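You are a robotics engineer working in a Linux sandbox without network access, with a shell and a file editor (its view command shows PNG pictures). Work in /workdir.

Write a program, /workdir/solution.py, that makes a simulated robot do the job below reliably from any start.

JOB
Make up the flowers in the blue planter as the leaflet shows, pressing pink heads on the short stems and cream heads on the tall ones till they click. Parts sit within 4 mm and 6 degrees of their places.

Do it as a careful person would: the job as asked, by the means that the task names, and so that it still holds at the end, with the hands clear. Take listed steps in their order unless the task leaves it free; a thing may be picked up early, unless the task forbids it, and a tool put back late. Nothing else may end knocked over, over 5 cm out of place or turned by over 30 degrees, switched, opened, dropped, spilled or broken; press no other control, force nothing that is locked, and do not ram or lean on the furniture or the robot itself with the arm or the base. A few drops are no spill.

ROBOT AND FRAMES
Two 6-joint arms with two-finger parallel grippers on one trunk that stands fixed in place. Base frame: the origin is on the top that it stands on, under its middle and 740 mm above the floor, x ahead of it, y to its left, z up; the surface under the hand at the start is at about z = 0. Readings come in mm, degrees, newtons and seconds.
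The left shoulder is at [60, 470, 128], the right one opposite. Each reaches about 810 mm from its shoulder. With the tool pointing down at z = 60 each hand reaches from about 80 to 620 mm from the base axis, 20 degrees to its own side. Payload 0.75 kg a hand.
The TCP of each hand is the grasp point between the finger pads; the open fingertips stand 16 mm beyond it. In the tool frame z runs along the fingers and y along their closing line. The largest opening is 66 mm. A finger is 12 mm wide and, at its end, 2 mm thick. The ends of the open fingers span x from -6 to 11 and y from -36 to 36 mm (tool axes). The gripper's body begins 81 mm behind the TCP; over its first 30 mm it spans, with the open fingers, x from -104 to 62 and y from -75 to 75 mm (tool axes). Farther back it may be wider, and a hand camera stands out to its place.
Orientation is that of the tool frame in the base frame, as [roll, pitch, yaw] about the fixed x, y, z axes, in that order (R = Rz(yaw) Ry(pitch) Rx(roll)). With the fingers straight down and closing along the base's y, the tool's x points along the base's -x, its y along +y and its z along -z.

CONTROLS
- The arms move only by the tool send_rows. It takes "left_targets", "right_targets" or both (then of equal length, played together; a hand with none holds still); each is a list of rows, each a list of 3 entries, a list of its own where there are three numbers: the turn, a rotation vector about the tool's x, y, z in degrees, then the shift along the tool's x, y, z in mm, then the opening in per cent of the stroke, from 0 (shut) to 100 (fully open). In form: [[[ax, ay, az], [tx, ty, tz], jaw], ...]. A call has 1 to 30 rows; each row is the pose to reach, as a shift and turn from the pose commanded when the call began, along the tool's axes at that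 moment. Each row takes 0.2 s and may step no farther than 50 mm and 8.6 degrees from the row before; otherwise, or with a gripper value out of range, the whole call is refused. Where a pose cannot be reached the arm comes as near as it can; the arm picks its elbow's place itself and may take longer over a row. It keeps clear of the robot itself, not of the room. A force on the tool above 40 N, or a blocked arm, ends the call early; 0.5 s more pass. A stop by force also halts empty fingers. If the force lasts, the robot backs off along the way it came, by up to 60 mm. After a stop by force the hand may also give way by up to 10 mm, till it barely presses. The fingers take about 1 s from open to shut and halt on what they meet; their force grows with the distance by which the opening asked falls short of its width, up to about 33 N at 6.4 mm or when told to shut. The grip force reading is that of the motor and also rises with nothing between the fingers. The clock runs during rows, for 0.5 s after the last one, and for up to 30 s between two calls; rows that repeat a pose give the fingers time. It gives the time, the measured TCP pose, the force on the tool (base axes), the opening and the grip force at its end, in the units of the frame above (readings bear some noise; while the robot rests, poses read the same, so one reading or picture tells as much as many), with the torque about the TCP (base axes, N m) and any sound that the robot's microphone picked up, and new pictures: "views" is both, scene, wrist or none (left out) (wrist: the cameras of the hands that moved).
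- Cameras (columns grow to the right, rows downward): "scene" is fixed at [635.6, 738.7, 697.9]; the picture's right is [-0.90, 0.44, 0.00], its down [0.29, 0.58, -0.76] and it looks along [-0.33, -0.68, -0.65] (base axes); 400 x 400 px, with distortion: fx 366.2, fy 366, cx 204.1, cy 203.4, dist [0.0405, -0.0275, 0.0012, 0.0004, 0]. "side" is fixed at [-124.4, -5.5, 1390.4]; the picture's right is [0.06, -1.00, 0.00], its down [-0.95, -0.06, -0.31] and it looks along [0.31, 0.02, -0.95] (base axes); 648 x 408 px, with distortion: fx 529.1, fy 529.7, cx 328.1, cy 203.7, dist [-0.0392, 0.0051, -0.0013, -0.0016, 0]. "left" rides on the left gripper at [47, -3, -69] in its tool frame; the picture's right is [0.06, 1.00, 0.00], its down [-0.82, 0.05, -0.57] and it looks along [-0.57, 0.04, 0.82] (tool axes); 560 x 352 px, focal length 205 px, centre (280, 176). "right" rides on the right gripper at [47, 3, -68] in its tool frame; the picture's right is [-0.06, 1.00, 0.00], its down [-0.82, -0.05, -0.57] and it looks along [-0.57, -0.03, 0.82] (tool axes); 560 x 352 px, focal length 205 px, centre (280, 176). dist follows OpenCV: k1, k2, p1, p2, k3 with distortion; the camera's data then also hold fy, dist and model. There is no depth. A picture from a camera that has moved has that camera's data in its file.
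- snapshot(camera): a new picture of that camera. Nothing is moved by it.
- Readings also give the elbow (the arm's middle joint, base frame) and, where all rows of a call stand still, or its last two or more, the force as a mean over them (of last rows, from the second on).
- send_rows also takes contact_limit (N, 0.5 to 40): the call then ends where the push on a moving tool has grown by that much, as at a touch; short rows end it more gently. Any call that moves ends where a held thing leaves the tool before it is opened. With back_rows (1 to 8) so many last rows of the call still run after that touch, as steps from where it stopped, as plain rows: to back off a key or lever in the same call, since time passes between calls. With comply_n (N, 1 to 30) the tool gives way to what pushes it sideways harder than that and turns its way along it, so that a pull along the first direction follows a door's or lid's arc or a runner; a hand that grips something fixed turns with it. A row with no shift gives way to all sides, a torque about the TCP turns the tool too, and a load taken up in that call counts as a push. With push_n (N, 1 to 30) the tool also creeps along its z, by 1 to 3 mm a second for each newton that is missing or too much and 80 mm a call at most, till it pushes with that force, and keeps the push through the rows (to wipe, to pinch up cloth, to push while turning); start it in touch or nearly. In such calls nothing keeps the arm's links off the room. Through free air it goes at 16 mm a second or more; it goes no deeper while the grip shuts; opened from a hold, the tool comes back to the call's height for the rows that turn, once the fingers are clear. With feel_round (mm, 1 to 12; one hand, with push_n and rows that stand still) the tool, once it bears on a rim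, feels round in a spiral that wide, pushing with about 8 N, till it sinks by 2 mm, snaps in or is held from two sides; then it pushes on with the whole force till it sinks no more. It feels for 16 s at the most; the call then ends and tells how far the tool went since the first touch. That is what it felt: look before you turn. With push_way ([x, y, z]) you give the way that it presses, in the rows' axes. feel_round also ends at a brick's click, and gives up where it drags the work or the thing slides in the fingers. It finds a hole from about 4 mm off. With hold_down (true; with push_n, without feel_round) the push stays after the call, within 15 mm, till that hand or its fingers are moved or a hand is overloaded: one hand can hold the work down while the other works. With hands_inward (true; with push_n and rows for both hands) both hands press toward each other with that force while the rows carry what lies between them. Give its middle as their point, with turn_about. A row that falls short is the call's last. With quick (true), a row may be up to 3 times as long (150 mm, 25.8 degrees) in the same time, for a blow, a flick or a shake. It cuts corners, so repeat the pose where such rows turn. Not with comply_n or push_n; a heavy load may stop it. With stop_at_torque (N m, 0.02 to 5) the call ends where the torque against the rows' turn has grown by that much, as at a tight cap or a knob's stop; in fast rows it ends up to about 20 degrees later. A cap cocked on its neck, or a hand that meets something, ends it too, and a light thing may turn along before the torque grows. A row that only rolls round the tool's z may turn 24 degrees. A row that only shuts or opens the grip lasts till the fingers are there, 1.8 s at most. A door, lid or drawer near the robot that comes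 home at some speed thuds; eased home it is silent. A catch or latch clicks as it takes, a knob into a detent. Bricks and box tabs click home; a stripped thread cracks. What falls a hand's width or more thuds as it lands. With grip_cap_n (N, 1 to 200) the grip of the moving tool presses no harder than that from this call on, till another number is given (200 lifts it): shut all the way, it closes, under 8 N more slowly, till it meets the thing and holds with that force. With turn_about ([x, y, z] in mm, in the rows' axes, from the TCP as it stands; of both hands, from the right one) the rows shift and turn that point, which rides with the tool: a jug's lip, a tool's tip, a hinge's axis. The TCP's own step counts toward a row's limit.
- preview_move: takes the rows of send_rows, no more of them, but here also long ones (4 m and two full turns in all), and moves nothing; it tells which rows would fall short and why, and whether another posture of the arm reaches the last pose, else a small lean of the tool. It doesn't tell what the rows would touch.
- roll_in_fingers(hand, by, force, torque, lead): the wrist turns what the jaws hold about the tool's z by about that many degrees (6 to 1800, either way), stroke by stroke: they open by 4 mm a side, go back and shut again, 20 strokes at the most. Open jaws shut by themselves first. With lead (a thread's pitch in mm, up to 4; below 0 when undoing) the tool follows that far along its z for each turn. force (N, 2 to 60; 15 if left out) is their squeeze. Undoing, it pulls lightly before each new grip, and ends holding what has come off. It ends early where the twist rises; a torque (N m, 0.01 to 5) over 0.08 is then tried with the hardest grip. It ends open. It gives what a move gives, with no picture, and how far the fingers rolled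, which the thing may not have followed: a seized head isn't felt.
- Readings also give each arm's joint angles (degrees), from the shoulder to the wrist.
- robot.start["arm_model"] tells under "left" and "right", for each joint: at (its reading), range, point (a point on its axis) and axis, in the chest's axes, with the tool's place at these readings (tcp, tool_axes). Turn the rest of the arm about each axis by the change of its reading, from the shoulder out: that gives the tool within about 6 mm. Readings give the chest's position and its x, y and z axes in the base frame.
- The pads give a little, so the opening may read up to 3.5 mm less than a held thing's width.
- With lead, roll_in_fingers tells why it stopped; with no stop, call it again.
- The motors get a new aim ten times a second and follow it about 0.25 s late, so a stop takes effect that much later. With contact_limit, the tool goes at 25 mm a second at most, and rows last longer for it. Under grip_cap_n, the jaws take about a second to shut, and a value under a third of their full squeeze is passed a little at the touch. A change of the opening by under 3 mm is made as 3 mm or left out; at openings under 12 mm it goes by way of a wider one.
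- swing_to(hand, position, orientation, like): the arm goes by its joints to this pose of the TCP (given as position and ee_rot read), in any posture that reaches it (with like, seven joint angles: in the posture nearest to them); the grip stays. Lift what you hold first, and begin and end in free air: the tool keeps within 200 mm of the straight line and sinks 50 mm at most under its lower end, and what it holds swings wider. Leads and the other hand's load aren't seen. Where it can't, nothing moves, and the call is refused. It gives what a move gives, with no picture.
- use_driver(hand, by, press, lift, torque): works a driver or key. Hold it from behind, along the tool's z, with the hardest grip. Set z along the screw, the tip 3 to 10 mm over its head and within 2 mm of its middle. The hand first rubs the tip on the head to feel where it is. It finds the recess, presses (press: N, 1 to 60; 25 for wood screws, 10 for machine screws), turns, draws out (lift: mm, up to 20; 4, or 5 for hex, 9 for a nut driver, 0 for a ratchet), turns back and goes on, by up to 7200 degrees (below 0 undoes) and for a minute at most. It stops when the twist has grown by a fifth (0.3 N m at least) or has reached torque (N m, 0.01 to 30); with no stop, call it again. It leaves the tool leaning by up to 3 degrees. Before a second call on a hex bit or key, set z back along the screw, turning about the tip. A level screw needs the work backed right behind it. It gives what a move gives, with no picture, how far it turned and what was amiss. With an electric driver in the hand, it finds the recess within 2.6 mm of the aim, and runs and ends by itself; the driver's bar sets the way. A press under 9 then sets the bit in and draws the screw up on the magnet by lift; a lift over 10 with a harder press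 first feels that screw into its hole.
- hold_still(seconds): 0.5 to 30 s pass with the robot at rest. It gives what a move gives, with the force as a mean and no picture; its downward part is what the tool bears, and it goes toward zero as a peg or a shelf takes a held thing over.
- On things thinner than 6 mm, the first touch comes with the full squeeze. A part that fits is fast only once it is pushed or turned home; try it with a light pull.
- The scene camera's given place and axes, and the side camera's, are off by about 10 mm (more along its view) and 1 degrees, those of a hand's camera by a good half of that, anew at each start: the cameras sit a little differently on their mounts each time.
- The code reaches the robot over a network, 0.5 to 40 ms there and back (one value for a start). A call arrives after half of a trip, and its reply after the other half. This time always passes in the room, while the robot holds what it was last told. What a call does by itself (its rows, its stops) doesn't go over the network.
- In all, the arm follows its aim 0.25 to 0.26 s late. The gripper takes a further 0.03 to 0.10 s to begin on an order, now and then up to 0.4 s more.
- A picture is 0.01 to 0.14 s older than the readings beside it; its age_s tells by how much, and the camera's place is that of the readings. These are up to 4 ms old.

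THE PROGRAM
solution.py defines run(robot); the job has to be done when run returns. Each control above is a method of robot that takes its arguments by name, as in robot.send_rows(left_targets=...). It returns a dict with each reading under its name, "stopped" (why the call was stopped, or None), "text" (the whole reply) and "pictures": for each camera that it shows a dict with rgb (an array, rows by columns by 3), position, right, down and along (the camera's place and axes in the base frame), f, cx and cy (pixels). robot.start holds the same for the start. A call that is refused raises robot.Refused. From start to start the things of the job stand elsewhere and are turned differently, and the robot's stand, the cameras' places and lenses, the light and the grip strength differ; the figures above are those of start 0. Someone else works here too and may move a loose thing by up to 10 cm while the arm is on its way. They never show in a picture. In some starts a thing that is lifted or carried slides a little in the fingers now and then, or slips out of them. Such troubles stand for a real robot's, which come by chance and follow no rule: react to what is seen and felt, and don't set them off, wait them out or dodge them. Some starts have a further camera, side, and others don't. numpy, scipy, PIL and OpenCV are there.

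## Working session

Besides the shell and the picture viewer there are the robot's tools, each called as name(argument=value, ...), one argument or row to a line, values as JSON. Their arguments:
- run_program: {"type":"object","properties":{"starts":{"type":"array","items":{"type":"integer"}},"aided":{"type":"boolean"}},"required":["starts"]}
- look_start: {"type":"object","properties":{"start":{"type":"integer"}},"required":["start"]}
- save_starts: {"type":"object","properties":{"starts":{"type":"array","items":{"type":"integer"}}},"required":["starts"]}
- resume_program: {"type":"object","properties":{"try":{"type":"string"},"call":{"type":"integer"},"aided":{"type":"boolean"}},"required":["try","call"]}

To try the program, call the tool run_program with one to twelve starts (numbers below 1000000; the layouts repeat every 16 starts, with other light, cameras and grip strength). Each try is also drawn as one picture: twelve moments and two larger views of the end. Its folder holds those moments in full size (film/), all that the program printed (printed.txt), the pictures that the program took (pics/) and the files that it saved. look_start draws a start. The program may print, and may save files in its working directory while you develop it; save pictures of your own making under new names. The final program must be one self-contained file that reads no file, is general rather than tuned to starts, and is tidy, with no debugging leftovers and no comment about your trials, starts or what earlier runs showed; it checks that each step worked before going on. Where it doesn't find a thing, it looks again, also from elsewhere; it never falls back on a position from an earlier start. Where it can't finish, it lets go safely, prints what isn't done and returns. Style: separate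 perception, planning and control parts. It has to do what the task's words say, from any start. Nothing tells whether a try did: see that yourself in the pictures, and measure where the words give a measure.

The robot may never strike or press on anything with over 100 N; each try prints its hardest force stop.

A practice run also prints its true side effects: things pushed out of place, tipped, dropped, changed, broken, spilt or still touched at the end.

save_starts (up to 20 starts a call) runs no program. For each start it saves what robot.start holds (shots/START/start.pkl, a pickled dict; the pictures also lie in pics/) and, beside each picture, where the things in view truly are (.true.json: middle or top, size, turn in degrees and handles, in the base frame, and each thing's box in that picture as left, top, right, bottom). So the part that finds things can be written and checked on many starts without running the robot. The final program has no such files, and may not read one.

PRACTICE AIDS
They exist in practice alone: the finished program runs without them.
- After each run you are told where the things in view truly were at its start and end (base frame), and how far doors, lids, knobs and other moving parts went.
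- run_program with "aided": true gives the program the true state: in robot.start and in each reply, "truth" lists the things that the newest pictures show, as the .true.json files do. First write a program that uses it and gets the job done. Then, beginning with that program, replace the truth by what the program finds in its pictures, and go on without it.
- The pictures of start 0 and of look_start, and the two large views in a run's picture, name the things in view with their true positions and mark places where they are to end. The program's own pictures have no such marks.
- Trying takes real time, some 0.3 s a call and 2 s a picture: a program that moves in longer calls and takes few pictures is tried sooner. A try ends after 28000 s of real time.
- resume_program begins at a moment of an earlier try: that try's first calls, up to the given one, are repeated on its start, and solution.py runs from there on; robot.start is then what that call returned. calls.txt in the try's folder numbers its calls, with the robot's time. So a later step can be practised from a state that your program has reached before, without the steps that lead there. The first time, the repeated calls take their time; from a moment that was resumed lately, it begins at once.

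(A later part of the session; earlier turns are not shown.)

```bash
cd /workdir && cat src/d_fit.py src/i_rig.py
```

```text
from c_calib import *
# ======================================================================================
# Perception: colours, and fitting a part's outline to pictures
# ======================================================================================


def ramp(value, low, high):
    return np.clip((value - low) / (high - low), 0, 1)


def sample(image, pixels):
    """The image's values at a table of pixels; zero outside it."""
    return cv2.remap(image, pixels.astype(np.float32), None, cv2.INTER_LINEAR)


def clear_mask(view):
    """One where the camera sees past its own fingers, else zero."""
    if 'clear' not in view.cache:
        mask = np.ones((view.height, view.width), np.uint8)
        for side in (-1, 1):
            cuts = [[[x, side * (view.openings[view.hand] / 2 + y), z] for x in (low, high) for y in (inner, outer)]
                    for z, low, high, inner, outer in np.vstack([[16.5, -3, 9, 0, 2], FINGER])]
            pixels = view.project(carry(view.tool, cuts))[0].astype(np.int32)
            for pair in zip(pixels, pixels[1:]):
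                cv2.fillConvexPoly(mask, cv2.convexHull(np.vstack(pair)), 0)
        view.cache['clear'] = cv2.erode(mask, np.ones((3, 3), np.uint8), borderValue=0).astype(np.float32)
    return view.cache['clear']


def measure_table_colour(views):
    """The median colour of the work area, which is mostly bare table, in one camera's pictures."""
    spots = np.stack(np.meshgrid(np.arange(0, 520, 13), np.arange(-520, 520, 13), 0), -1)[:, :, 0]
    seen = []
    for view in views:
        pixels = view.project(spots)[0]
        seen.append(sample(view.rgb, pixels)[sample(clear_mask(view), pixels) == 1])
    return np.maximum(np.median(np.vstack(seen), 0), 1)


def tints(view):
    """Brightness, greenness and coolness of each pixel, all relative to the table."""
    if 'tints' not in view.cache:
        smooth = cv2.GaussianBlur(view.rgb.astype(np.float32), (0, 0), 0.6)
        red, green, blue = cv2.split(np.log(smooth / view.model.table_colour.astype(np.float32) + 0.06))
        view.cache['tints'] = green, 1.45 * green - red - 0.45 * blue, blue - 0.55 * green - 0.45 * red
    return view.cache['tints']


def standing_out(light):
    """How much brighter or darker each pixel is than its wider surroundings."""
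    small = np.clip(128 + 64 * light[::4, ::4], 0, 255).astype(np.uint8)
    return light - (cv2.resize(cv2.medianBlur(small, 25), light.shape[::-1]) - np.float32(128)) / 64


COLOURS = {
    'green': lambda light, green, cool: np.clip(green / 0.4, -0.1, 1.3),
    'stalk': lambda light, green, cool: ramp(green, 0.08, 0.2) * ramp(green - 0.8 * cool, 0.14, 0.28),
    'leaf': lambda light, green, cool: ramp(green, 0.07, 0.14) * ramp(0.8 * cool - green, -0.4, -0.22),
    'yellow': lambda light, green, cool: ramp(green, 0.08, 0.2) * ramp(light, -2.4, -1.2),
    'pink': lambda light, green, cool: ramp(-green, 0.08, 0.4),
    'cream': lambda light, green, cool: ramp(np.abs(standing_out(light) + 0.05), 0.12, 0.3) * ramp(green, -0.3, -0.15),
    'pale': lambda light, green, cool: ramp(-np.abs(green), -0.25, -0.12) * ramp(light, -1.3, -0.9),
    'blue': lambda light, green, cool: ramp(cool, 0.2, 0.4) * ramp(light, -1.6, -1.2),
    'oak': lambda light, green, cool: ramp(-cool, 0.04, 0.16) * ramp(-np.abs(green), -0.2, -0.1),
    'dark': lambda light, green, cool: ramp(cv2.dilate(light, np.ones((9, 9))) - light, 0.15, 1.0),
}


def colour_map(view, colour):
    if colour not in view.cache:
        view.cache[colour] = COLOURS[colour](*tints(view))
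    return view.cache[colour]


def outline(view, frame, shape, above=-np.inf, screens=(), spacing=2.0):
    """For each coloured piece: points of its visible outline, their pixels and outward normals."""
    hulls = []
    for piece in shape:
        corners = carry(frame, piece.corners)
        pixels, depth = view.project(corners)
        facing = unit(view.eye - corners.mean(0)) @ frame[:3, 2]
        if piece.colour is None:
            corners, pixels, depth = corners[depth > 15], pixels[depth > 15], depth[depth > 15]
        if len(depth) > 2 and depth.min() > 15 and (facing * piece.mark > 0.35 or not piece.mark):
            order = cv2.convexHull(pixels.astype(np.float32), returnPoints=False)[:, 0]
            sides = pixels[np.roll(order, -1)] - pixels[order]
            hulls.append((piece, corners[order], pixels[order], depth[order], sides,
                          unit(sides)[:, ::-1] * [1, -1], norm(corners.mean(0) - view.eye)))
    for piece, corners, pixels, depth, sides, normals, distance in hulls:
        if piece.colour is None:
            continue
        reached = np.r_[0, np.cumsum(norm(sides))]
        at = np.linspace(0, reached[-1], int(np.clip(reached[-1] / spacing, 8, 1500)), endpoint=False) + 1e-3
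        k = np.searchsorted(reached[1:-1], at)
        share = ((at - reached[k]) / norm(sides)[k])[:, None]
        spots, after = pixels[k] + share * sides[k], (k + 1) % len(pixels)
        share = share / (share + (1 - share) * (depth[after] / depth[k])[:, None])
        points = corners[k] + share * (corners[after] - corners[k])
        shown = (sample(clear_mask(view), spots[None])[0] == 1) & (points[:, 2] > above)
        shown &= np.cumsum(shown) % (1 + shown.sum() // 200) == 0
        for other, _, its_pixels, _, _, its_normals, its_distance in hulls:
            in_front = other.colour in ('green', None) or its_distance < distance
            if other is not piece and (other.colour == piece.colour or in_front and not (other.mark or piece.mark)):
                shown &= ((spots[:, None] - its_pixels) * its_normals).sum(2).max(1) > 1
        if screens and shown.any():
            shown[shown] = in_sight(view.eye, points[shown], screens)
        if shown.any():
            yield piece, points[shown], spots[shown], normals[k][shown]


def find_edges(view, colour, pixels, normals, reach):
    """How far along each normal the colour ends, and how clearly (0 to 1)."""
    steps = np.arange(-np.ceil(reach) - 2, np.ceil(reach) + 2.1, 0.5)
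    line = pixels[:, None] + steps[:, None] * normals[:, None]
    amount, clear = sample(colour_map(view, colour), line), sample(clear_mask(view), line)
    rgb = sample(view.rgb, line).astype(float)
    drop = amount[:, :-6] - amount[:, 6:]
    if colour == 'pale':
        drop = amount[:, :-6] * norm(np.log((rgb[:, :-6] + 20) / (rgb[:, 6:] + 20))) / 0.4
    drop = np.clip(drop, 0, 1) * (clear[:, :-6] * clear[:, 6:] == 1)
    change, steps = norm(rgb[:, 4:-2] - rgb[:, 2:-4]), steps[3:-3]
    best = (drop * np.sqrt(change) / (1 + (steps / reach) ** 2)).argmax(1)
    near = (np.abs(steps - steps[best, None]) < 1.1) * (change ** 3 + 1e-6)
    return near @ steps / near.sum(1), ramp(drop[np.arange(len(best)), best], 0.15, 0.5)


class Fit:
    """A part's frame, fitted so that its outline lies on the edges in the pictures.

    spread tells how far it may shift (mm) and turn (degrees) about the pivot, along the given axes.
    With a carrier (a pose) the frame and the axes are given relative to that.
    Only what lies above the given level, and behind none of the screens (solids), counts.
    """

    SWELL = 0.6  # By so many pixels, blur may push the whole outline out or in.

    def __init__(self, shape, frame, views, spread, pivot=(0, 0, 0), axes=np.eye(3), carrier=np.eye(4),
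                 above=-np.inf, screens=()):
        self.shape, self.views, self.carrier, self.screens = shape, views, carrier, screens
        self.first, self.axes, self.pivot, self.above = frame, axes, carry(frame, pivot), above
        self.spread = np.array(spread, float) * [1, 1, 1, DEG, DEG, DEG]
        self.frame, self.moved = frame, np.zeros(6)
        self.agreement, self.doubt = 0.0, np.diag(self.spread ** 2)
        self.hits, self.heights, self.endwise, self.colours = np.zeros((4, 0))

    def run(self, reach=6.0):
        """Edges are first sought within reach (mm), then ever nearer."""
        while True:
            self.step(reach)
            if reach < 0.8:
                return self
            reach *= 0.55

    def step(self, reach):
        """Moves the part toward the edges that are found within a reach (mm) of its outline."""
        frame, axes, found = self.carrier @ self.frame, self.carrier[:3, :3] @ self.axes, []
        pivot = carry(self.carrier, self.pivot + self.axes @ self.moved[:3])
        for view in self.views:
            for piece, points, pixels, normals in outline(view, frame, self.shape, self.above, self.screens):
                depth = view.project(points)[1]
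                reaches = np.maximum([reach, 0], 0.6 * piece.roughness)
                span, near = np.clip(reaches * view.focal / depth.mean(), 1.5, 30)
                miss, clearness = find_edges(view, piece.colour, pixels, normals, span)
                noise = np.hypot(0.7 * span, piece.roughness * view.focal / depth)
                away = -(normals * (pixels - view.centre)).sum(1)
                slope = np.c_[view.focal * normals, away] / depth[:, None] @ view.camera[:3, :3].T
                found.append((np.c_[slope @ axes, np.cross(points - pivot, slope) @ axes] * self.spread, miss,
                              clearness / (1 + (1.6 * miss / span) ** 2) ** 2 / noise ** 2,
                              clearness * (np.abs(miss) < near), carry(inverse(frame), points)[:, 2],
                              (unit(slope) @ frame[:3, 2]) ** 2, np.full(len(miss), piece.colour)))
        if not found:
            self.agreement, (self.hits, self.heights, self.endwise, self.colours) = 0.0, np.zeros((4, 0))
            return
        rows, misses, weights, self.hits, self.heights, self.endwise, self.colours = map(np.concatenate, zip(*found))
        rows = np.c_[rows, np.full(len(rows), self.SWELL)]
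        doubt = np.linalg.inv(rows.T @ (rows * weights[:, None]) + np.eye(7))[:6]
        self.moved += self.spread * (doubt @ (rows.T @ (weights * misses) - np.r_[self.moved / self.spread, 0]))
        spin = turn(self.axes @ self.moved[3:])
        self.frame = pose(self.pivot + self.axes @ self.moved[:3] - spin @ self.pivot, spin) @ self.first
        self.agreement = self.hits.mean()
        self.doubt = doubt[:, :6] * np.outer(self.spread, self.spread)

    @property
    def evenness(self):
        """The agreement, with each colour counting alike."""
        return np.mean([self.hits[self.colours == colour].mean() for colour in set(self.colours)] or 0)

    def end_seen(self, height):
        """How well (0 to 1) the pictures bear out that the part ends at this height."""
        weight = self.endwise * (np.abs(self.heights - height) < 2.5)
        return weight @ self.hits / (weight.sum() + 0.1)

    def doubt_at(self, point):
        """The covariance of a point of the part, along the axes that its frame is given in."""
        lever = carry(self.frame, point) - self.pivot - self.axes @ self.moved[:3]
        slope = np.c_[self.axes, np.cross(self.axes.T, lever).T]
        return slope @ self.doubt @ slope.T
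from h_arm import *
# ======================================================================================
# Control: both arms in the room, and looking about with their cameras
# ======================================================================================

# Postures (of the left arm) from which the cameras see all of the table, high above anything on it.
SURVEY = np.array([
    [-33, -39, 112, 15, 78, 120], [-68, -16, 92, 25, 77, 121], [-69, 3, 71, 41, 101, 97], [-32, 14, 58, -24, 87, 78],
    [4, 7, 60, 2, 97, 81], [14, -25, 97, 3, 101, 124], [35, -40, 113, -35, 89, 15], [15, -26, 109, -45, 100, -69],
    [46, -24, 108, -47, 92, -111], [98, -23, 108, -43, 101, -85], [65, -16, 102, -40, 76, -107],
    [36, -2, 86, -37, 79, -91], [-22, 25, 51, -50, 99, -78], [-23, 9, 74, -44, 82, -123],
    [-57, -24, 105, -39, 70, -106], [-96, -29, 100, 22, 94, -93], [-112, -34, 111, 40, 92, -70]]) * DEG
RAISE = np.array([0, -14, 4, 0, 0, 0]) * DEG


class Rig:
    """Both arms, and what is known of the room."""

    def __init__(self, robot):
        self.link = Link(robot)
        self.arms = {hand: Arm(self.link, hand) for hand in SIDE}
        self.room = self.planner = None
        self.chance = np.random.default_rng(0)

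    @property
    def holder(self):
        return next((arm for arm in self.arms.values() if arm.held), None)

    def other(self, arm):
        return self.arms[OTHER[arm.hand]]

    def check_hold(self, arm):
        """Raises a setback if the arm has lost what it held, or has come to hold it by a wrong spot."""
        if arm.held and not is_held_width(arm.held.kind, arm.opening):
            arm.grip(0)
            if arm.opening < EMPTY_WIDTH:
                lost, arm.held = Thing(arm.held.kind, arm.tool @ arm.held.frame), None
                raise Setback(f'the {lost.kind} is not in the fingers', lost.middle)
            if arm.tries_left >= 0:
                arm.tries_left = -1
                raise Setback(f'the {arm.held.kind} has slipped in the fingers')

    def expect(self, arm, done, text):
        self.check_hold(arm)
        if not done:
            raise Setback(f'the {arm.hand} arm was held up {text}')

    def route(self, arm, goal):
        """The corners of a free way to a posture, if need be back along the arm's trail; None if there is none."""
        upright = arm.held.axis if arm.held and arm.held.kind == 'block' else None
        space = self.planner.space(arm.hand, (), self.other(arm).solids())
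        way = functools.partial(space.route, chance=self.chance, opening=arm.opening, load=arm.load, upright=upright)
        corners, parked = way(arm.q, goal), mirrored(arm.hand, PARK)
        if corners is None:
            onward = way(parked, goal)
            back = onward and (way(arm.q, parked, through=arm.trail) or way(arm.q, parked))
            corners = back and back + onward
        return corners

    def move(self, arm, goal, corners=None):
        """Takes an arm to a posture by a free way; it goes on where a row merely falls short."""
        for tries_left in (2, 1, 0):
            if np.abs(arm.q - goal).max() < 1.5 * DEG:
                return
            corners = corners or self.route(arm, goal)
            if corners is None:
                raise Setback(f'the {arm.hand} arm has no free way')
            log('move', arm.hand, (np.array(corners) / DEG).round().astype(int).tolist())  # dev
            arm.trail += [arm.q, *corners]
            done, corners = arm.travel(corners, 0.6 if arm.held else 0.85), None
            log('   off', (arm.q - goal) / DEG)  # dev
            self.expect(arm, done or tries_left and not self.link.reply['stopped'], 'on its way')
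            if done:
                return

    def slide(self, arm, tool, step=12.0):
        """Takes the tool to a pose on a straight line."""
        self.expect(arm, arm.go_straight(tool, step), 'on a straight move')

    def park(self, arm):
        self.move(arm, mirrored(arm.hand, PARK))
        arm.trail.clear()

    def screens(self, skip=(), arms=()):
        """What may hide something from a camera."""
        return (self.room.TRUNK + [solid for thing in self.room.things if thing not in skip for solid in thing.solids()]
                + [solid for arm in arms for solid in arm.model.solids(arm.q, arm.opening)])

    def turn_to(self, arm, sight):
        """Brings a free hand to where its camera has this sight; false if there is no such place."""
        other = self.other(arm)
        screens = self.screens(sight.skip, [other]) + self.room.sheets
        for posture in self.planner.viewpoints(arm.hand, sight, screens, other.solids(), arm.q):
            corners = self.route(arm, posture)
            if corners:
                if arm.opening < FULL_OPENING - 4:
                    arm.grip(FULL_OPENING)
                self.move(arm, posture, corners)
                log('viewpoint', arm.hand, (carry(arm.tool, arm.model.mount[:3, 3]) - sight.points.mean(0)).round())  # dev
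                return True
        return False

    def sweep(self, jitter):
        """Pictures from all the survey postures, each moved at random by about so many degrees."""
        views = []
        for arm in self.arms.values():
            if not arm.held:
                arm.grip(FULL_OPENING)
                for posture in SURVEY:
                    change = self.chance.normal(size=6) * jitter * DEG * [1, 0, 0, 1, 1, 2]
                    self.expect(arm, arm.travel([mirrored(arm.hand, posture + change)]), 'while looking about')
                    views.append(arm.look())
                self.expect(arm, arm.travel([mirrored(arm.hand, PARK)]), 'while looking about')
        return views

    def first_survey(self):
        """Calibrates the arms by the pictures of a sweep, and finds the room and the parts in them."""
        for arm in self.arms.values():
            self.expect(arm, arm.travel([arm.q + RAISE]), 'while rising')
        for arm in self.arms.values():
            self.expect(arm, arm.travel([mirrored(arm.hand, PARK)]), 'while rising')
        views = self.sweep(0)
        if not Calibration(list(self.link.models.values()), views).fit():
            views += self.sweep(3)
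            if not Calibration(list(self.link.models.values()), views).fit():
                raise Setback('the cameras could not be calibrated')
        for hand, model in self.link.models.items():
            model.table_colour = measure_table_colour([view for view in views if view.hand == hand])
        self.room = Room(views)
        self.room.take_in(views, WORK_LOW, WORK_HIGH)
        self.level_on_table(views)
        self.room.mark_out()
        self.planner = Planner(self.link.models, self.room)

    def level_on_table(self, views):
        """Makes the table the level zero, going by the block, whose height is known."""
        for block in self.room.of_kind('block'):
            height = fit_thing(block, views, 3).frame[2, 3]
            log('table at', height)  # dev
            if block.axis[2] > 0.999 and abs(height) < 8:
                for model in self.link.models.values():
                    model.footing = shifted(model.footing, -height * UP)
                for thing in self.room.things:
                    thing.frame = shifted(thing.frame, -height * UP)
                    thing.settled()

    def take_in(self, views, low, high):
        self.room.take_in(views, low, high, [arm.held.kind for arm in self.arms.values() if arm.held])
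        self.room.mark_out()

    def survey(self):
        """Looks over all of the table again."""
        for arm in self.arms.values():
            self.park(arm)
        self.take_in(self.sweep(3), WORK_LOW, WORK_HIGH)

    def views_of(self, sight, most):
        """Pictures from several sides, taken by the free hands, the nearer one first."""
        views, target, slopes = [], sight.points.mean(0), np.array(sight.slopes)
        for arm in self.arms.values():
            self.park(arm)
        for arm in sorted(self.arms.values(), key=lambda arm: norm(shoulder(arm.hand) - target)):
            for change in (0, -20, 15, -10)[:most // 2 + 1]:
                sight.slopes = slopes + change
                if not arm.held and len(views) < most and self.turn_to(arm, sight):
                    views.append(arm.look())
                    sight.used.append(views[-1].eye)
            self.park(arm)
        return views

    def look_around(self, point, radius=150.0):
        """Looks from several sides at what lies round a point; false if there are too few places to do so from."""
        centre, reach = np.r_[point[:2], 30], np.array([radius, radius, 1e3])
        points = centre + np.vstack([0 * UP, radius / 2 * heading(np.arange(4) * np.pi / 2)])
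        views = self.views_of(Sight(points, (270, 330, 400, 480), (60, 48, 72)), 6)
        if len(views) >= 3:
            self.take_in(views, np.maximum(centre - reach, WORK_LOW), np.minimum(centre + reach, WORK_HIGH))
        log('found', [(t.kind, t.middle.round(), t.axis.round(2)) for t in self.room.things if norm(t.middle - centre) < radius * 1.4 and not t.fitted])  # dev
        return len(views) >= 3
```

```bash
cd /workdir && cat src/h_arm.py; cat dev/t56.py; cat dev/devlog.py
```

```text
from g_plan import *
# ======================================================================================
# Control: one arm
# ======================================================================================

ROW_SHIFT, ROW_TURN, ROWS_PER_CALL = 47.0, 8.3 * DEG, 30
JOINT_STIFFNESS = np.array([145, 250, 400, 55, 113, 30]) * 1000.0


class Setback(Exception):
    """A step has not worked; where tells round which point things should be looked at again."""

    def __init__(self, text, where=None):
        super().__init__(text)
        self.where = where


def dead_band(hand, q):
    """The middle and the half width of the lead that each joint's aim needs before the joint moves."""
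    _, _, wrist, tool = arm_frames(hand, q)
    reach = (0.6 * wrist[:3, 3] + 0.4 * tool[:3, 3] - shoulder(hand)) @ heading(q[0])
    return (np.array([0, -0.1 - 0.003 * reach, -0.2, 0, -0.05, 0]) * DEG,
            np.array([0.1, 0.1 + 0.0019 * abs(reach), 0.35, 0.2, 0.25, 0.2]) * DEG)


def row_cost(a, b):
    far, angle = pose_gap(a, b)
    return max(far / ROW_SHIFT, angle / ROW_TURN)


class Arm:
    """Moves an arm along paths given in joint readings, leading its soft joints by what they lag."""

    def __init__(self, link, hand):
        self.link, self.model, self.hand = link, link.models[hand], hand
        self.jaw = 100 * min(self.opening / FULL_OPENING, 1.0)
        self.aim, self.aim_known, self.trust_lead, self.creeping = self.q, False, False, False
        # What the fingers hold, in the tool frame, and how many more tries it is worth in this grip.
        self.held, self.tries_left = None, 0
        # The postures that it has gone through since it was last parked.
        self.trail = collections.deque(maxlen=24)

    @property
    def q(self):
        return read_joints(self.link.reply, self.hand)

    @property
    def tool(self):
        return self.model.tool(self.q)

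    @property
    def opening(self):
        return self.link.reply[self.hand + '_width']

    @property
    def force(self):
        return np.array(self.link.reply[self.hand + '_force'])

    @property
    def load(self):
        return self.held.balls() if self.held else NO_LOAD

    def solids(self):
        return self.model.solids(self.q, self.opening, self.load)

    def take_up_aim(self):
        """Where the command is not known, as after a stop, commands the pose at which the arm rests."""
        if not self.aim_known:
            aim = self.q + dead_band(self.hand, self.q)[0]
            target = forward(self.hand, aim)
            with contextlib.suppress(Setback):
                self.link.call('swing_to', hand=self.hand, position=target[:3, 3].tolist(),
                               orientation=Rotation.from_matrix(target[:3, :3]).as_euler('xyz', True).tolist())
                self.aim, self.aim_known, self.trust_lead = aim, True, False

    def lead(self):
        """Where each joint's aim lies in its dead band (-1 to 1), and by how much beyond that band."""
        middle, half = dead_band(self.hand, self.q)
        lead = self.aim - self.q - middle
        side = np.clip(lead / half, -1, 1)
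        return side, (lead - side * half) * self.trust_lead

    def aims_for(self, path):
        (side, extra), last, aims = self.lead(), self.q, []
        for q in path:
            side = np.clip(side + (q - last) / (0.05 * DEG), -1, 1)
            extra = extra * np.exp(-np.abs(q - last).max() / (60 * DEG))
            middle, half = dead_band(self.hand, q)
            aims.append(q + middle + side * half + extra)
            last = q
        return aims

    def send(self, aims, **options):
        """Sends joint aims as rows; false if the robot cut them short."""
        steps, self.creeping = [], False
        for before, after in zip([self.aim] + aims, aims):
            count = max(1, int(np.ceil(row_cost(forward(self.hand, before), forward(self.hand, after)))))
            steps += list(np.linspace(before, after, count + 1)[1:])
        for first in range(0, len(steps), ROWS_PER_CALL):
            part = np.array(steps[first:first + ROWS_PER_CALL])
            rows = [[(turn_vector(row[:3, :3]) / DEG).tolist(), row[:3, 3].tolist(), self.jaw]
                    for row in inverse(forward(self.hand, self.aim)) @ forward(self.hand, part)]
            reply = self.link.call('send_rows', **{self.hand + '_targets': rows}, **options)
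            self.aim = part[-1]
            if reply['stopped'] or any('out of reach' in key for key in reply):
                self.aim, self.aim_known = self.q, False
                return False
        return True

    def follow(self, path, **options):
        """One row for each of the path's postures."""
        self.take_up_aim()
        done = self.send(self.aims_for(path), **options)
        self.trust_lead = True
        return done

    def travel(self, corners, pace=0.85):
        """Goes through the postures on straight joint lines, easing in and out of each."""
        path = []
        for a, b in zip([self.q] + list(corners), corners):
            fine = np.linspace(a, b, 25)
            tools = forward(self.hand, fine)
            reached = np.cumsum([0] + [max(row_cost(*pair), np.abs(b - a).max() / (240 * DEG), 1e-6)
                                       for pair in zip(tools, tools[1:])])
            count = int(np.ceil(reached[-1] / pace)) + 2
            speed = np.minimum(1, 0.35 * np.minimum(np.arange(1, count + 1), np.arange(count, 0, -1)))
            at = np.cumsum(speed) / speed.sum() * reached[-1]
            path += list(np.stack([np.interp(at, reached, joint) for joint in fine.T], 1))
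        return self.follow(path)

    def go_straight(self, target, step=12.0, **options):
        """Moves the tool on a straight line by step mm a row; false if that can't be done."""
        path = self.model.joints(pose_line(self.tool, target, step), self.q[4] < 0)
        if not np.all(np.abs(np.diff(np.vstack([self.q, path]), axis=0)) < 30 * DEG):
            return False
        return self.follow(path, **options)

    def nudge(self, shift):
        """Shifts the aim a little."""
        self.take_up_aim()
        return self.send([joints_for(self.hand, shifted(forward(self.hand, self.aim), shift), self.aim[4] < 0)])

    def take_up_slack(self, way):
        """Leads the shoulder and the elbow most of the way through their dead bands, so as to go off along a way."""
        self.take_up_aim()
        q = self.q
        change = joints_for(self.hand, shifted(forward(self.hand, q), way), q[4] < 0) - q
        toward = np.sign(change) * (np.abs(change) > 0.02 * DEG) * [0, 1, 1, 0, 0, 0]
        slack = toward * np.maximum(0.6 - toward * self.lead()[0], 0) * dead_band(self.hand, q)[1]
        if np.abs(slack).max() > 0.15 * DEG:
            self.send([self.aim + slack])

    def creep(self, point, goal, way, step=3.0, resistance=8.0, within=None):
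        """Brings a point of the tool frame to a goal along a way, by steps that also take out the sideways error.

        It slows down unless that error is within so much (a step, if left out). False if it is held up, that is,
        if it stays where it is while the push grows by more than the resistance.
        """
        if not self.creeping:
            self.take_up_slack(way)
        first = -self.force @ way
        most, reached = first + resistance + 4, (goal - carry(self.tool, point)) @ way
        for _ in range(40):
            miss, push = goal - carry(self.tool, point), -self.force @ way
            ahead = miss @ way
            log('      creep', miss, self.force)  # dev
            if ahead < 0.5:
                self.creeping = True
                return True
            if ahead < reached - 0.6 * step:
                most, reached = min(push, first + 10) + resistance, ahead
            aside = miss - ahead * way
            pace = step * max(1 / (1 + (norm(aside) / (within or step)) ** 4), 0.12 if within else 0.3)
            if push > most or not self.nudge(0.6 * aside + min(ahead + 0.3, pace) * way):
                break
        return False

    def lean(self, force):
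        """Adds to the joints' aims what it takes for the tool to press by so much more without giving way."""
        q = self.q
        slope = (forward(self.hand, q + 1e-5 * np.eye(6))[:, :3, 3] - forward(self.hand, q)[:3, 3]) / 1e-5
        return self.send([self.aim + slope @ force / JOINT_STIFFNESS] * 2)

    def relax(self):
        """Takes back the joints' lead, so that the tool presses on nothing."""
        self.take_up_aim()
        self.send([self.q + dead_band(self.hand, self.q)[0]] * 2)

    def grip(self, opening):
        """Sets the fingers to an opening in mm; 0 shuts them with full force."""
        self.take_up_aim()
        self.jaw = float(np.clip(100 * opening / FULL_OPENING, 0, 100))
        self.send([self.aim] * 3)

    def push_down(self, force, **options):
        """Lets the tool creep downward until it presses with the force."""
        self.take_up_aim()
        way = forward(self.hand, self.aim)[:3, :3].T @ -UP
        self.send([self.aim] * 3, push_n=force, push_way=way.tolist(), **options)
        self.aim, self.aim_known = self.q, False

    def look(self):
        return View(self.link.models, self.hand, self.link.picture(self.hand))


class Link:
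    """The robot, with its latest readings and a count of the clicks that it has heard."""

    def __init__(self, robot):
        self.robot, self.reply, self.clicks = robot, robot.start, 0
        self.models = {hand: ArmModel(hand, robot.start) for hand in SIDE}

    def call(self, name, **arguments):
        try:
            self.reply = getattr(self.robot, name)(**arguments)
        except self.robot.Refused as refusal:
            raise Setback(f'the robot refused a move: {refusal}') from None
        self.clicks += any(word in str(self.reply.get('heard')) for word in ('snap', 'click'))
        return self.reply

    def picture(self, camera):
        self.reply = {**self.reply, **self.robot.snapshot(camera=camera)}
        return self.reply
from tools import *
import devlog
ims=[]
for f in sorted(glob.glob('/workdir/runs/039*/half*.pkl'),key=lambda f:(f.split('half')[0],int(f.split('half')[1][:-4]))):
    d=pickle.load(open(f,'rb')); v,g,sc=d['view'],d['gauge'],d['screens']
    part=find_held(g.part,d['hand'],v,sc+g.base.solids(),True)
    held=Thing(g.part.kind,d['tool']@(part or g.part).frame)
    base=find_base(g.base,d['seat'],v,sc+held.solids())
    tip=carry(g.base.frame,d['seat'])
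    T=[a for a in truths(d,'stem') if norm(np.array(a['centre'])[:2]-tip[:2])<14]
    lift=T[0]['centre'][2]-(75 if 'short' in T[0]['name'] else 98.5) if T else np.nan
    frame=shifted(g.base.frame,held.at(3)-tip)
    fit=Fit(SHAPES[g.base.kind],frame,[v],[1.5,1.5,1,.1,.1,.1],d['seat'],above=tip[2]+2,screens=held.solids()).run(3)
    side=unit(np.cross(UP,v.eye-tip))
    P=held.at(0)-np.linspace(5,12,8)[:,None,None]*UP+np.array([-7,-6,-1.5,0,1.5,6,7])[None,:,None]*side
    G=sample(colour_map(v,'green'),v.project(P)[0])
    mid=G[:,2:5].max(1); out=np.minimum(G[:,:2].mean(1),G[:,5:].mean(1))
    print(f.split('start')[1][:-4],d['tag'],f"d={d['depth']:.1f} lift={lift:.0f} gap={(held.at(0)-tip)[2]:.0f} R={norm(v.eye-tip):.0f} part={int(bool(part))} base={base and round(base.frame[2,3]-g.base.frame[2,3],1)} fit={fit.agreement:.2f}/{len(fit.hits)} green={mid.min():.2f} {np.median(mid):.2f} out={np.median(out):.2f}")
    im=ortho(v,tip+8*UP,side,np.cross(unit(v.eye-tip),side),44,56,.33); im=np.clip(im*(170/v.model.table_colour),0,255).astype(np.uint8)
    cv2.putText(im,f.split('start')[1][:-4].replace('/half',' '),(1,11),0,.38,(255,255,0)); cv2.putText(im,f"{d['tag']} {lift:.0f}",(1,165),0,.4,(255,255,0)); ims.append(im)
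k=14; ims+=[ims[0]*0]*(-len(ims)%k)
cv2.imwrite('/workdir/v/a.png',np.vstack([np.hstack(ims[i:i+k]) for i in range(0,len(ims),k)])[...,::-1])
"""development logging: out.txt, overlay pictures, checkpoints"""
import pickle,time,os,sys
import numpy as np
S=dict(f=None,calls=0,clock=0,n=0,stop=None,show=True,robot=None)
class Stop(BaseException): pass
def fmt(a):
    if isinstance(a,np.ndarray): return np.array2string(a,precision=1 if np.abs(a).max(initial=0)>1.01 else 2,suppress_small=True,max_line_width=200,separator=' ')
    if isinstance(a,(float,np.floating)): return f'{a:.2f}'.rstrip('0').rstrip('.')
    if isinstance(a,(list,tuple)): return '['+' '.join(map(fmt,a))+']'
    return str(a)
def log(*a,job=None):
    if S['f'] is None: return
    print(S['calls'],*map(fmt,a),*([f"t={S['clock']:.0f} cpu={time.process_time():.0f} mb={__import__('resource').getrusage(0).ru_maxrss//1024}"] if job else []),file=S['f'],flush=True)
    if job:
        r=job.rig.link.robot; job.rig.link.robot=None; rep=job.rig.link.reply; job.rig.link.reply={k:v for k,v in rep.items() if k!='pictures'}
        pickle.dump(job,open(f"job{S['calls']}.pkl",'wb')); job.rig.link.robot=r; job.rig.link.reply=rep
        if S['stop'] and S['stop'](a): raise Stop()
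def show(tag,*items):
    if S['f'] is None or not S['show']: return
    import cv2
    from d_fit import outline,find_edges,carry
    from mont import mont
    ims=[]
    for v,frame,fit in items:
        o=list(outline(v,frame,fit.shape,fit.above,fit.screens))
        c=np.vstack([px for _,_,px,_ in o]) if o else np.array([[0,0],[559,351]])
        m=(c.min(0)+c.max(0))/2; r=max(np.ptp(c,axis=0).max()/2+12,35)
        lo=np.clip(m-r,0,[550,342]).astype(int); hi=np.clip(m+r,lo+8,[560,352]).astype(int); zoom=330/max(hi-lo)
        im=cv2.resize(np.clip(v.rgb[lo[1]:hi[1],lo[0]:hi[0]]*(170/v.model.table_colour),0,255).astype(np.uint8),None,fx=zoom,fy=zoom,interpolation=cv2.INTER_CUBIC)
        for piece,P,px,n in o:
            mm,w=find_edges(v,piece.colour,px,n,1.5)
            for p,ww in zip(px,w): cv2.circle(im,tuple(((p-lo+.5)*zoom).astype(int)),1,(255,255,0) if ww>.5 else (255,0,0),-1)
        im=cv2.copyMakeBorder(im,0,max(0,330-im.shape[0]),0,max(0,330-im.shape[1]),0)[:330,:330].copy()
        cv2.putText(im,f"{S['calls']} {tag} {v.hand[0]} {fit.agreement:.2f}",(3,14),0,.5,(0,255,255)); ims.append(im)
    S['n']+=1
    cv2.imwrite(f"s_{S['calls']:04d}_{S['n']:03d}_{tag}.jpg",np.hstack(ims)[...,::-1])
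SKIP=('stops so far','stopped in','left_','right_','chest','text','truth','pictures','clock','arm_model')
class Rec:
    def __init__(s,robot,calls=0):
        s.r=robot; s.start=robot.start; s.Refused=robot.Refused; S['f']=open('out.txt','w'); S['calls']=calls; s.g=open('log.pkl','wb'); s.keep('start',{},robot.start)
    def keep(s,name,k,r):
        import cv2
        d=dict(r); d['pictures']={h:dict(p,rgb=cv2.imencode('.png',p['rgb'])[1]) for h,p in (r.get('pictures') or {}).items() if h in('left','right')}
        pickle.dump((S['calls'],name,k,d),s.g); s.g.flush()
    def __getattr__(s,name):
        def f(**k):
            r=getattr(s.r,name)(**k); S['calls']+=1; S['clock']=r.get('clock',S['clock']); s.keep(name,k,r)
            ex={k:v for k,v in r.items() if not k.startswith(SKIP) and 'allow' not in k and v}
            if ex: log('   !',name,ex)
            return r
        return f
def final(job):
    from a_geom import inverse,carry,pose,axis_turn,DEG,norm
    from b_parts import HOLES
    r=job.rig.link.robot.snapshot(camera='scene'); T=r.get('truth')
    if not T: return
    T=T['things'] if isinstance(T,dict) else T
    pl=[a for a in T if 'planter' in a['name']]
    if not pl: return
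    F=inverse(pose(pl[0]['centre'],axis_turn(2,pl[0]['yaw']*DEG))); H=np.vstack([HOLES,-HOLES]); bad=[]
    for a in T:
        n=a['name']; p=carry(F,np.array(a['centre'],float))
        if 'planter' in n: continue
        z={'block':11,'sprig':47,'short':53,'tall':76.5,'pink':130,'cream':177}[next(k for k in('block','sprig','short','tall','pink','cream',' ') if k in n)] if any(k in n for k in('block','sprig','short','tall','pink','cream')) else None
        if z is None: continue
        e=norm(p[:2]) if 'block' in n else norm(H[:,:2]-p[:2]).min()
        bad.append(f"{n.split()[0] if 'flower' in n else n.split()[-1]}:{e:.0f},{p[2]-z:.0f},{a['tilt']:.0f}"+'!!'*bool(e>3.5 or abs(p[2]-z)>2 or a['tilt']>5))
    log('TRUTH',' '.join(bad))
def main(robot,resume=None,stop=None,patch=None):
    import k_job,traceback
    S['stop']=stop
    if resume:
        job=pickle.load(open(f'/workdir/runs/{resume[0]}/job{resume[1]}.pkl','rb')); job.rig.link.robot=Rec(robot,resume[1]); job.rig.link.reply={**job.rig.link.reply,**robot.start}
    else: job=k_job.Job(Rec(robot))
    if patch: patch(job)
    try: job.run(); log('END',job=job); final(job)
    except Stop: pass
    except Exception: log('CRASH',traceback.format_exc()); raise
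def drops(job):
    """lets parts fall on their way, to practise the recovery"""
    import h_arm,zlib
    seed=zlib.crc32(str(job.rig.link.reply['left_position']).encode()); R=np.random.default_rng(seed)
    kinds=['sprig','short stem','pink head','tall stem','cream head']
    plan={k:[int(R.integers(3)),R.uniform(.1,1)] for k in R.choice(kinds,3,replace=False)}
    if R.random()<.4: plan['block']=[0,R.uniform(.1,1)]
    log('DROPS',plan); orig=h_arm.Arm.travel; follow=h_arm.Arm.follow
    def travel(self,corners,pace=.85):
        p=self.held and plan.get(self.held.kind)
        if p:
            p[0]-=1
            if p[0]==-1:
                self.follow=lambda path:follow(self,path[:max(2,int(p[1]*len(path)))])
                orig(self,corners,pace); del self.follow
                log('SETBACK (injected drop)',self.held.kind,(self.tool@self.held.frame)[:3,3].round())
                self.grip(min(self.opening+14,66)); self.grip(0); return False
        return orig(self,corners,pace)
    h_arm.Arm.travel=travel
def halfpress(job):
    """misses and half presses on purpose, saving what the watcher sees after the lift"""
    import j_skills,copy
    from j_skills import UP,shifted,Setback,heading
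    R=np.random.default_rng(1); seen=set(); orig=j_skills.Skills.press_head
    def keep(self,arm,watcher,place,gauge,tag):
        arm.relax(); depth=gauge.depth(arm.tool)
        self.rig.slide(arm,shifted(arm.tool,(depth+16)*UP),4)
        view=watcher.look(); T=self.rig.link.reply.get('truth'); log('SAMPLE',tag,depth)
        pickle.dump(dict(tag=tag,view=view,gauge=gauge,tool=arm.tool,hand=arm.hand,screens=self.rig.screens([place.base],[arm]),truth=T,depth=depth,seat=place.seat),open(f"half{S['calls']}.pkl",'wb'))
    def press_head(self,arm,watcher,place,gauge):
        arm.creep(gauge.foot,gauge.goal+4.5*UP,-UP,2.0); self.measure(arm,watcher,place,gauge)
        key=id(place.base)
        if key not in seen:
            seen.add(key); goal=gauge.goal.copy(); gauge.goal=goal+R.uniform(2,3.5)*heading(R.uniform(0,7))
            if self.press(arm,gauge,1.6): return True
            keep(self,arm,watcher,place,gauge,'miss'); raise Setback('(injected miss)')
        free=arm.force[2]; want=R.uniform(6,13); clicks=self.rig.link.clicks
        arm.creep(gauge.foot,gauge.goal-2.5*UP,-UP,1.2,4.0,0.75)
        for _ in range(5):
            if arm.force[2]-free>want: break
            arm.lean(-4*UP)
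        keep(self,arm,watcher,place,gauge,'half')
        if self.rig.link.clicks>clicks: arm.creep(gauge.foot,gauge.goal-9*UP,-UP,3); return True
        return orig(self,arm,watcher,place,gauge)
    j_skills.Skills.press_head=press_head
```

```bash
cd /workdir/dev && python t56.py 2>&1 | awk '{print}' | head -90; cat ed.py
```

```text
5009/half524 miss d=-1.1 lift=0 gap=18 R=211 part=1 base=1.7 fit=0.00/13 green=0.02 0.02 out=0.02
5009/half553 half d=1.9 lift=18 gap=16 R=163 part=1 base=None fit=0.94/17 green=0.97 1.19 out=-0.10
5009/half634 miss d=-0.8 lift=0 gap=17 R=134 part=1 base=0.2 fit=0.00/24 green=-0.02 0.01 out=-0.10
5009/half663 half d=-0.9 lift=0 gap=16 R=164 part=1 base=0.1 fit=0.00/20 green=-0.02 -0.01 out=-0.02
5009/half717 half d=3.5 lift=20 gap=16 R=165 part=1 base=None fit=0.93/19 green=1.15 1.29 out=-0.10
5009/half798 miss d=-0.9 lift=0 gap=16 R=166 part=1 base=0.0 fit=0.00/16 green=-0.01 -0.01 out=-0.02
5009/half826 half d=1.8 lift=18 gap=16 R=167 part=1 base=None fit=0.96/19 green=1.09 1.21 out=-0.01
5009/half1100 miss d=-1.0 lift=0 gap=15 R=135 part=1 base=0.1 fit=0.00/21 green=0.04 0.05 out=0.03
5009/half1132 half d=3.1 lift=22 gap=19 R=165 part=1 base=None fit=0.86/24 green=1.04 1.20 out=0.05
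5009/half1212 miss d=-1.0 lift=0 gap=19 R=167 part=1 base=0.0 fit=0.00/22 green=-0.03 -0.01 out=-0.02
5009/half1244 half d=2.3 lift=22 gap=20 R=137 part=1 base=None fit=0.95/31 green=1.13 1.23 out=0.03
5009/half1322 miss d=-0.9 lift=0 gap=13 R=137 part=1 base=-0.7 fit=0.00/15 green=-0.05 -0.04 out=-0.05
5009/half1381 half d=1.7 lift=20 gap=19 R=135 part=1 base=None fit=0.91/25 green=1.03 1.17 out=-0.03
5009/half1543 miss d=-0.6 lift=0 gap=16 R=167 part=1 base=-0.1 fit=0.00/19 green=-0.10 -0.10 out=-0.10
5009/half1585 half d=1.7 lift=16 gap=15 R=167 part=1 base=None fit=0.89/16 green=1.03 1.20 out=-0.10
5014/half635 miss d=-1.2 lift=0 gap=16 R=164 part=1 base=0.3 fit=0.02/19 green=0.02 0.07 out=0.01
5014/half675 half d=2.2 lift=20 gap=18 R=166 part=1 base=None fit=0.95/21 green=1.16 1.29 out=0.01
5014/half756 miss d=-1.4 lift=0 gap=17 R=213 part=1 base=0.9 fit=0.00/13 green=0.00 0.01 out=0.00
5014/half790 half d=-1.4 lift=0 gap=17 R=215 part=1 base=0.8 fit=0.00/13 green=-0.00 0.01 out=-0.01
5014/half881 miss d=-0.6 lift=0 gap=17 R=215 part=1 base=0.1 fit=0.00/12 green=0.03 0.04 out=0.01
5014/half927 half d=2.7 lift=19 gap=17 R=166 part=1 base=None fit=0.92/15 green=1.16 1.24 out=0.01
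5014/half1187 miss d=-0.9 lift=0 gap=13 R=134 part=1 base=0.0 fit=0.00/18 green=0.03 0.03 out=0.02
5014/half1217 half d=2.5 lift=16 gap=13 R=135 part=1 base=None fit=0.94/18 green=1.15 1.30 out=0.02
5014/half1291 miss d=-1.8 lift=0 gap=16 R=212 part=1 base=0.8 fit=0.01/13 green=-0.01 0.00 out=-0.00
5014/half1329 half d=-1.1 lift=0 gap=15 R=168 part=1 base=-0.2 fit=0.02/16 green=-0.00 0.01 out=-0.00
5014/half1408 half d=2.3 lift=18 gap=14 R=212 part=1 base=None fit=0.97/11 green=0.77 1.12 out=0.00
5014/half1478 miss d=-1.1 lift=0 gap=14 R=164 part=1 base=-0.7 fit=0.00/16 green=-0.02 -0.01 out=-0.05
5014/half1517 half d=-1.1 lift=0 gap=15 R=166 part=1 base=0.0 fit=0.01/18 green=-0.02 -0.01 out=-0.05
5014/half1608 miss d=-0.9 lift=0 gap=16 R=135 part=1 base=0.1 fit=0.00/23 green=0.02 0.03 out=0.01
5014/half1654 half d=3.3 lift=16 gap=13 R=134 part=1 base=None fit=0.90/20 green=1.10 1.25 out=-0.02
5019/half470 miss d=-1.0 lift=0 gap=16 R=166 part=1 base=0.1 fit=0.00/18 green=-0.01 -0.00 out=-0.01
5019/half517 half d=3.3 lift=19 gap=16 R=166 part=1 base=None fit=1.00/19 green=1.28 1.30 out=-0.02
5019/half596 miss d=-0.7 lift=0 gap=16 R=169 part=1 base=-0.2 fit=0.00/15 green=-0.09 0.03 out=0.00
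5019/half629 half d=2.2 lift=18 gap=16 R=211 part=1 base=None fit=1.00/12 green=1.08 1.28 out=-0.01
5019/half711 miss d=-0.5 lift=0 gap=14 R=164 part=1 base=-0.2 fit=0.00/15 green=-0.01 0.00 out=0.00
5019/half746 half d=3.3 lift=18 gap=15 R=167 part=1 base=None fit=0.94/16 green=1.25 1.30 out=-0.02
5019/half1024 miss d=-0.5 lift=0 gap=17 R=136 part=1 base=0.4 fit=0.00/29 green=0.00 0.02 out=-0.00
5019/half1082 half d=2.5 lift=18 gap=16 R=135 part=1 base=None fit=0.92/24 green=1.28 1.30 out=-0.02
5019/half1160 miss d=-0.5 lift=0 gap=15 R=166 part=1 base=0.2 fit=0.01/16 green=-0.02 -0.00 out=-0.00
5019/half1200 half d=2.8 lift=16 gap=13 R=164 part=1 base=None fit=0.98/13 green=1.21 1.30 out=-0.02
5019/half1274 miss d=-1.2 lift=0 gap=15 R=166 part=1 base=-0.1 fit=0.03/15 green=-0.08 -0.05 out=-0.10
5019/half1318 half d=2.4 lift=16 gap=14 R=166 part=1 base=None fit=0.95/14 green=0.76 1.06 out=-0.06
5019/half1398 miss d=-0.9 lift=0 gap=13 R=166 part=1 base=0.1 fit=0.01/13 green=-0.03 -0.02 out=-0.07
5019/half1437 half d=3.5 lift=16 gap=13 R=166 part=1 base=None fit=0.95/13 green=0.72 1.02 out=-0.04
5020/half575 miss d=-0.4 lift=0 gap=15 R=166 part=1 base=0.4 fit=0.00/17 green=-0.01 -0.00 out=-0.05
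5020/half617 half d=0.1 lift=0 gap=14 R=167 part=1 base=-0.2 fit=0.00/16 green=-0.02 -0.01 out=-0.04
5020/half739 miss d=-1.1 lift=0 gap=14 R=213 part=1 base=-1.0 fit=0.73/11 green=0.94 0.96 out=-0.04
5020/half767 half d=2.3 lift=17 gap=15 R=135 part=1 base=None fit=0.97/20 green=1.08 1.19 out=0.06
5020/half1011 miss d=-0.6 lift=0 gap=15 R=135 part=1 base=0.2 fit=0.00/22 green=-0.06 -0.02 out=-0.07
5020/half1043 half d=3.2 lift=16 gap=14 R=167 part=1 base=None fit=0.97/17 green=1.09 1.30 out=-0.03
5020/half1121 miss d=-0.4 lift=0 gap=13 R=167 part=1 base=0.0 fit=0.02/15 green=-0.03 -0.02 out=-0.02
5020/half1151 half d=2.8 lift=18 gap=16 R=167 part=1 base=None fit=0.96/19 green=1.19 1.30 out=-0.04
5020/half1224 miss d=-0.4 lift=0 gap=15 R=166 part=1 base=0.1 fit=0.03/17 green=-0.01 0.01 out=0.00
5020/half1262 half d=2.6 lift=18 gap=16 R=165 part=1 base=None fit=0.97/18 green=1.17 1.30 out=-0.01
5020/half1364 miss d=-0.9 lift=0 gap=15 R=168 part=1 base=0.3 fit=0.04/14 green=0.02 0.08 out=-0.01
5020/half1392 half d=1.9 lift=16 gap=14 R=212 part=1 base=None fit=1.00/10 green=1.29 1.30 out=-0.01
5023/half688 miss d=-0.8 lift=0 gap=9 R=167 part=1 base=-0.3 fit=0.06/8 green=0.02 0.09 out=-0.00
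5023/half730 half d=-0.5 lift=0 gap=14 R=170 part=1 base=0.1 fit=0.00/15 green=-0.03 -0.02 out=-0.02
5023/half799 half d=2.2 lift=12 gap=9 R=139 part=1 base=4.8 fit=0.85/12 green=1.10 1.17 out=-0.00
5023/half1497 miss d=-0.8 lift=0 gap=11 R=133 part=1 base=0.0 fit=0.00/18 green=-0.01 0.01 out=-0.03
5023/half1527 half d=-1.0 lift=0 gap=10 R=136 part=1 base=0.1 fit=0.00/15 green=-0.03 0.01 out=-0.04
5023/half2838 miss d=-3.8 lift=0 gap=16 R=167 part=1 base=1.2 fit=0.02/15 green=0.00 0.02 out=-0.02
5023/half2892 half d=-2.9 lift=0 gap=16 R=133 part=1 base=0.0 fit=0.00/23 green=-0.03 -0.02 out=-0.03
5023/half2983 half d=-2.7 lift=16 gap=14 R=167 part=1 base=None fit=0.90/12 green=1.20 1.28 out=-0.01
70005/half531 miss d=-0.5 lift=0 gap=15 R=168 part=1 base=0.1 fit=0.00/14 green=0.00 0.02 out=-0.01
70005/half563 half d=1.9 lift=15 gap=14 R=168 part=1 base=None fit=1.00/15 green=1.24 1.30 out=-0.01
70005/half660 miss d=-0.6 lift=0 gap=15 R=168 part=1 base=-0.0 fit=0.00/16 green=0.02 0.05 out=0.01
70005/half691 half d=2.2 lift=17 gap=15 R=165 part=1 base=None fit=1.00/18 green=0.93 1.24 out=0.04
70005/half765 miss d=-0.5 lift=0 gap=13 R=164 part=1 base=-0.1 fit=0.01/12 green=0.02 0.10 out=0.06
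70005/half796 half d=3.1 lift=16 gap=12 R=165 part=1 base=None fit=1.00/12 green=0.95 1.19 out=0.01
70005/half1050 miss d=-0.7 lift=0 gap=15 R=166 part=1 base=0.4 fit=0.02/16 green=-0.10 -0.02 out=-0.00
70005/half1083 half d=3.9 lift=18 gap=15 R=133 part=1 base=None fit=0.95/20 green=1.29 1.30 out=-0.08
70005/half1166 miss d=-0.9 lift=0 gap=14 R=170 part=1 base=0.0 fit=0.02/16 green=-0.01 0.01 out=-0.02
70005/half1205 half d=2.5 lift=18 gap=15 R=169 part=1 base=None fit=0.98/15 green=1.17 1.30 out=0.01
70005/half1283 miss d=-1.2 lift=0 gap=13 R=132 part=1 base=-0.0 fit=0.02/19 green=0.06 0.08 out=0.04
70005/half1317 half d=2.3 lift=16 gap=12 R=134 part=1 base=None fit=0.91/15 green=1.17 1.30 out=-0.02
70005/half1391 miss d=-1.2 lift=0 gap=14 R=133 part=1 base=0.2 fit=0.00/20 green=-0.03 0.03 out=-0.00
70005/half1427 half d=4.2 lift=16 gap=12 R=136 part=1 base=None fit=0.93/15 green=1.04 1.26 out=-0.03
def sub(f,*pairs):
    f='/workdir/src/'+f; s=open(f).read()
    for a,b in zip(pairs[::2],pairs[1::2]):
        assert a in s,(f,a[:70]); s=s.replace(a,b)
    open(f,'w').write(s)
def cut(f,a,b,new=''):
    f='/workdir/src/'+f; s=open(f).read(); i=s.index(a); j=s.index(b,i) if b else len(s)
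    open(f,'w').write(s[:i]+new+s[j:])
```

```bash
cd /workdir/runs && ls -d 039* && grep -n "stopped\|SETBACK\|TRUTH" 039*5009/out.txt | cut -c1-220 | head -40
```

```text
039_start5009
039_start5014
039_start5019
039_start5020
039_start5023
039_start70005
48:115    ! send_rows {'stopped': 'stopped in row 3 (left hand): it sank and bears again, or is held from two sides; the commanded pose is now the measured one', 'the left tool went since the first touch': [0.9, -2.2, -1
436:478    ! send_rows {'stopped': 'stopped in row 3 (right hand): it sank and bears again, or is held from two sides; the commanded pose is now the measured one', 'the right tool went since the first touch': [-1.2, -4.5
486:525 SETBACK (injected miss)
609:635 SETBACK (injected miss)
663:686 SETBACK the pink head missed its stem
785:799 SETBACK (injected miss)
955:950    ! send_rows {'stopped': 'stopped in row 3 (right hand): it sank and bears again, or is held from two sides; the commanded pose is now the measured one', 'the right tool went since the first touch': [0.6, 1.4, 
1061:1044 SETBACK the cream head is not where it was
1130:1101 SETBACK (injected miss)
1252:1213 SETBACK (injected miss)
1372:1323 SETBACK (injected miss)
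1474:1420    ! send_rows {'stopped': 'stopped in row 2 (left hand): the force on the tool passed its limit at 44 N (the readings are from after the stop); the commanded pose is now the measured one'}
1525:1474    ! send_rows {'stopped': 'stopped in row 2 (left hand): the force on the tool passed its limit at 44 N (the readings are from after the stop); the commanded pose is now the measured one'}
1595:1544 SETBACK (injected miss)
1748:1628 TRUTH block:0,0,0 sprig:0,0,0 sprig:1,0,0 sprig:1,0,0 sprig:1,0,0 short:0,0,0 short:1,0,0 short:1,0,0 tall:1,0,1 tall:2,0,1 tall:2,0,1 tall:2,0,1 pink:1,1,0 pink:1,1,0 pink:0,1,0
```

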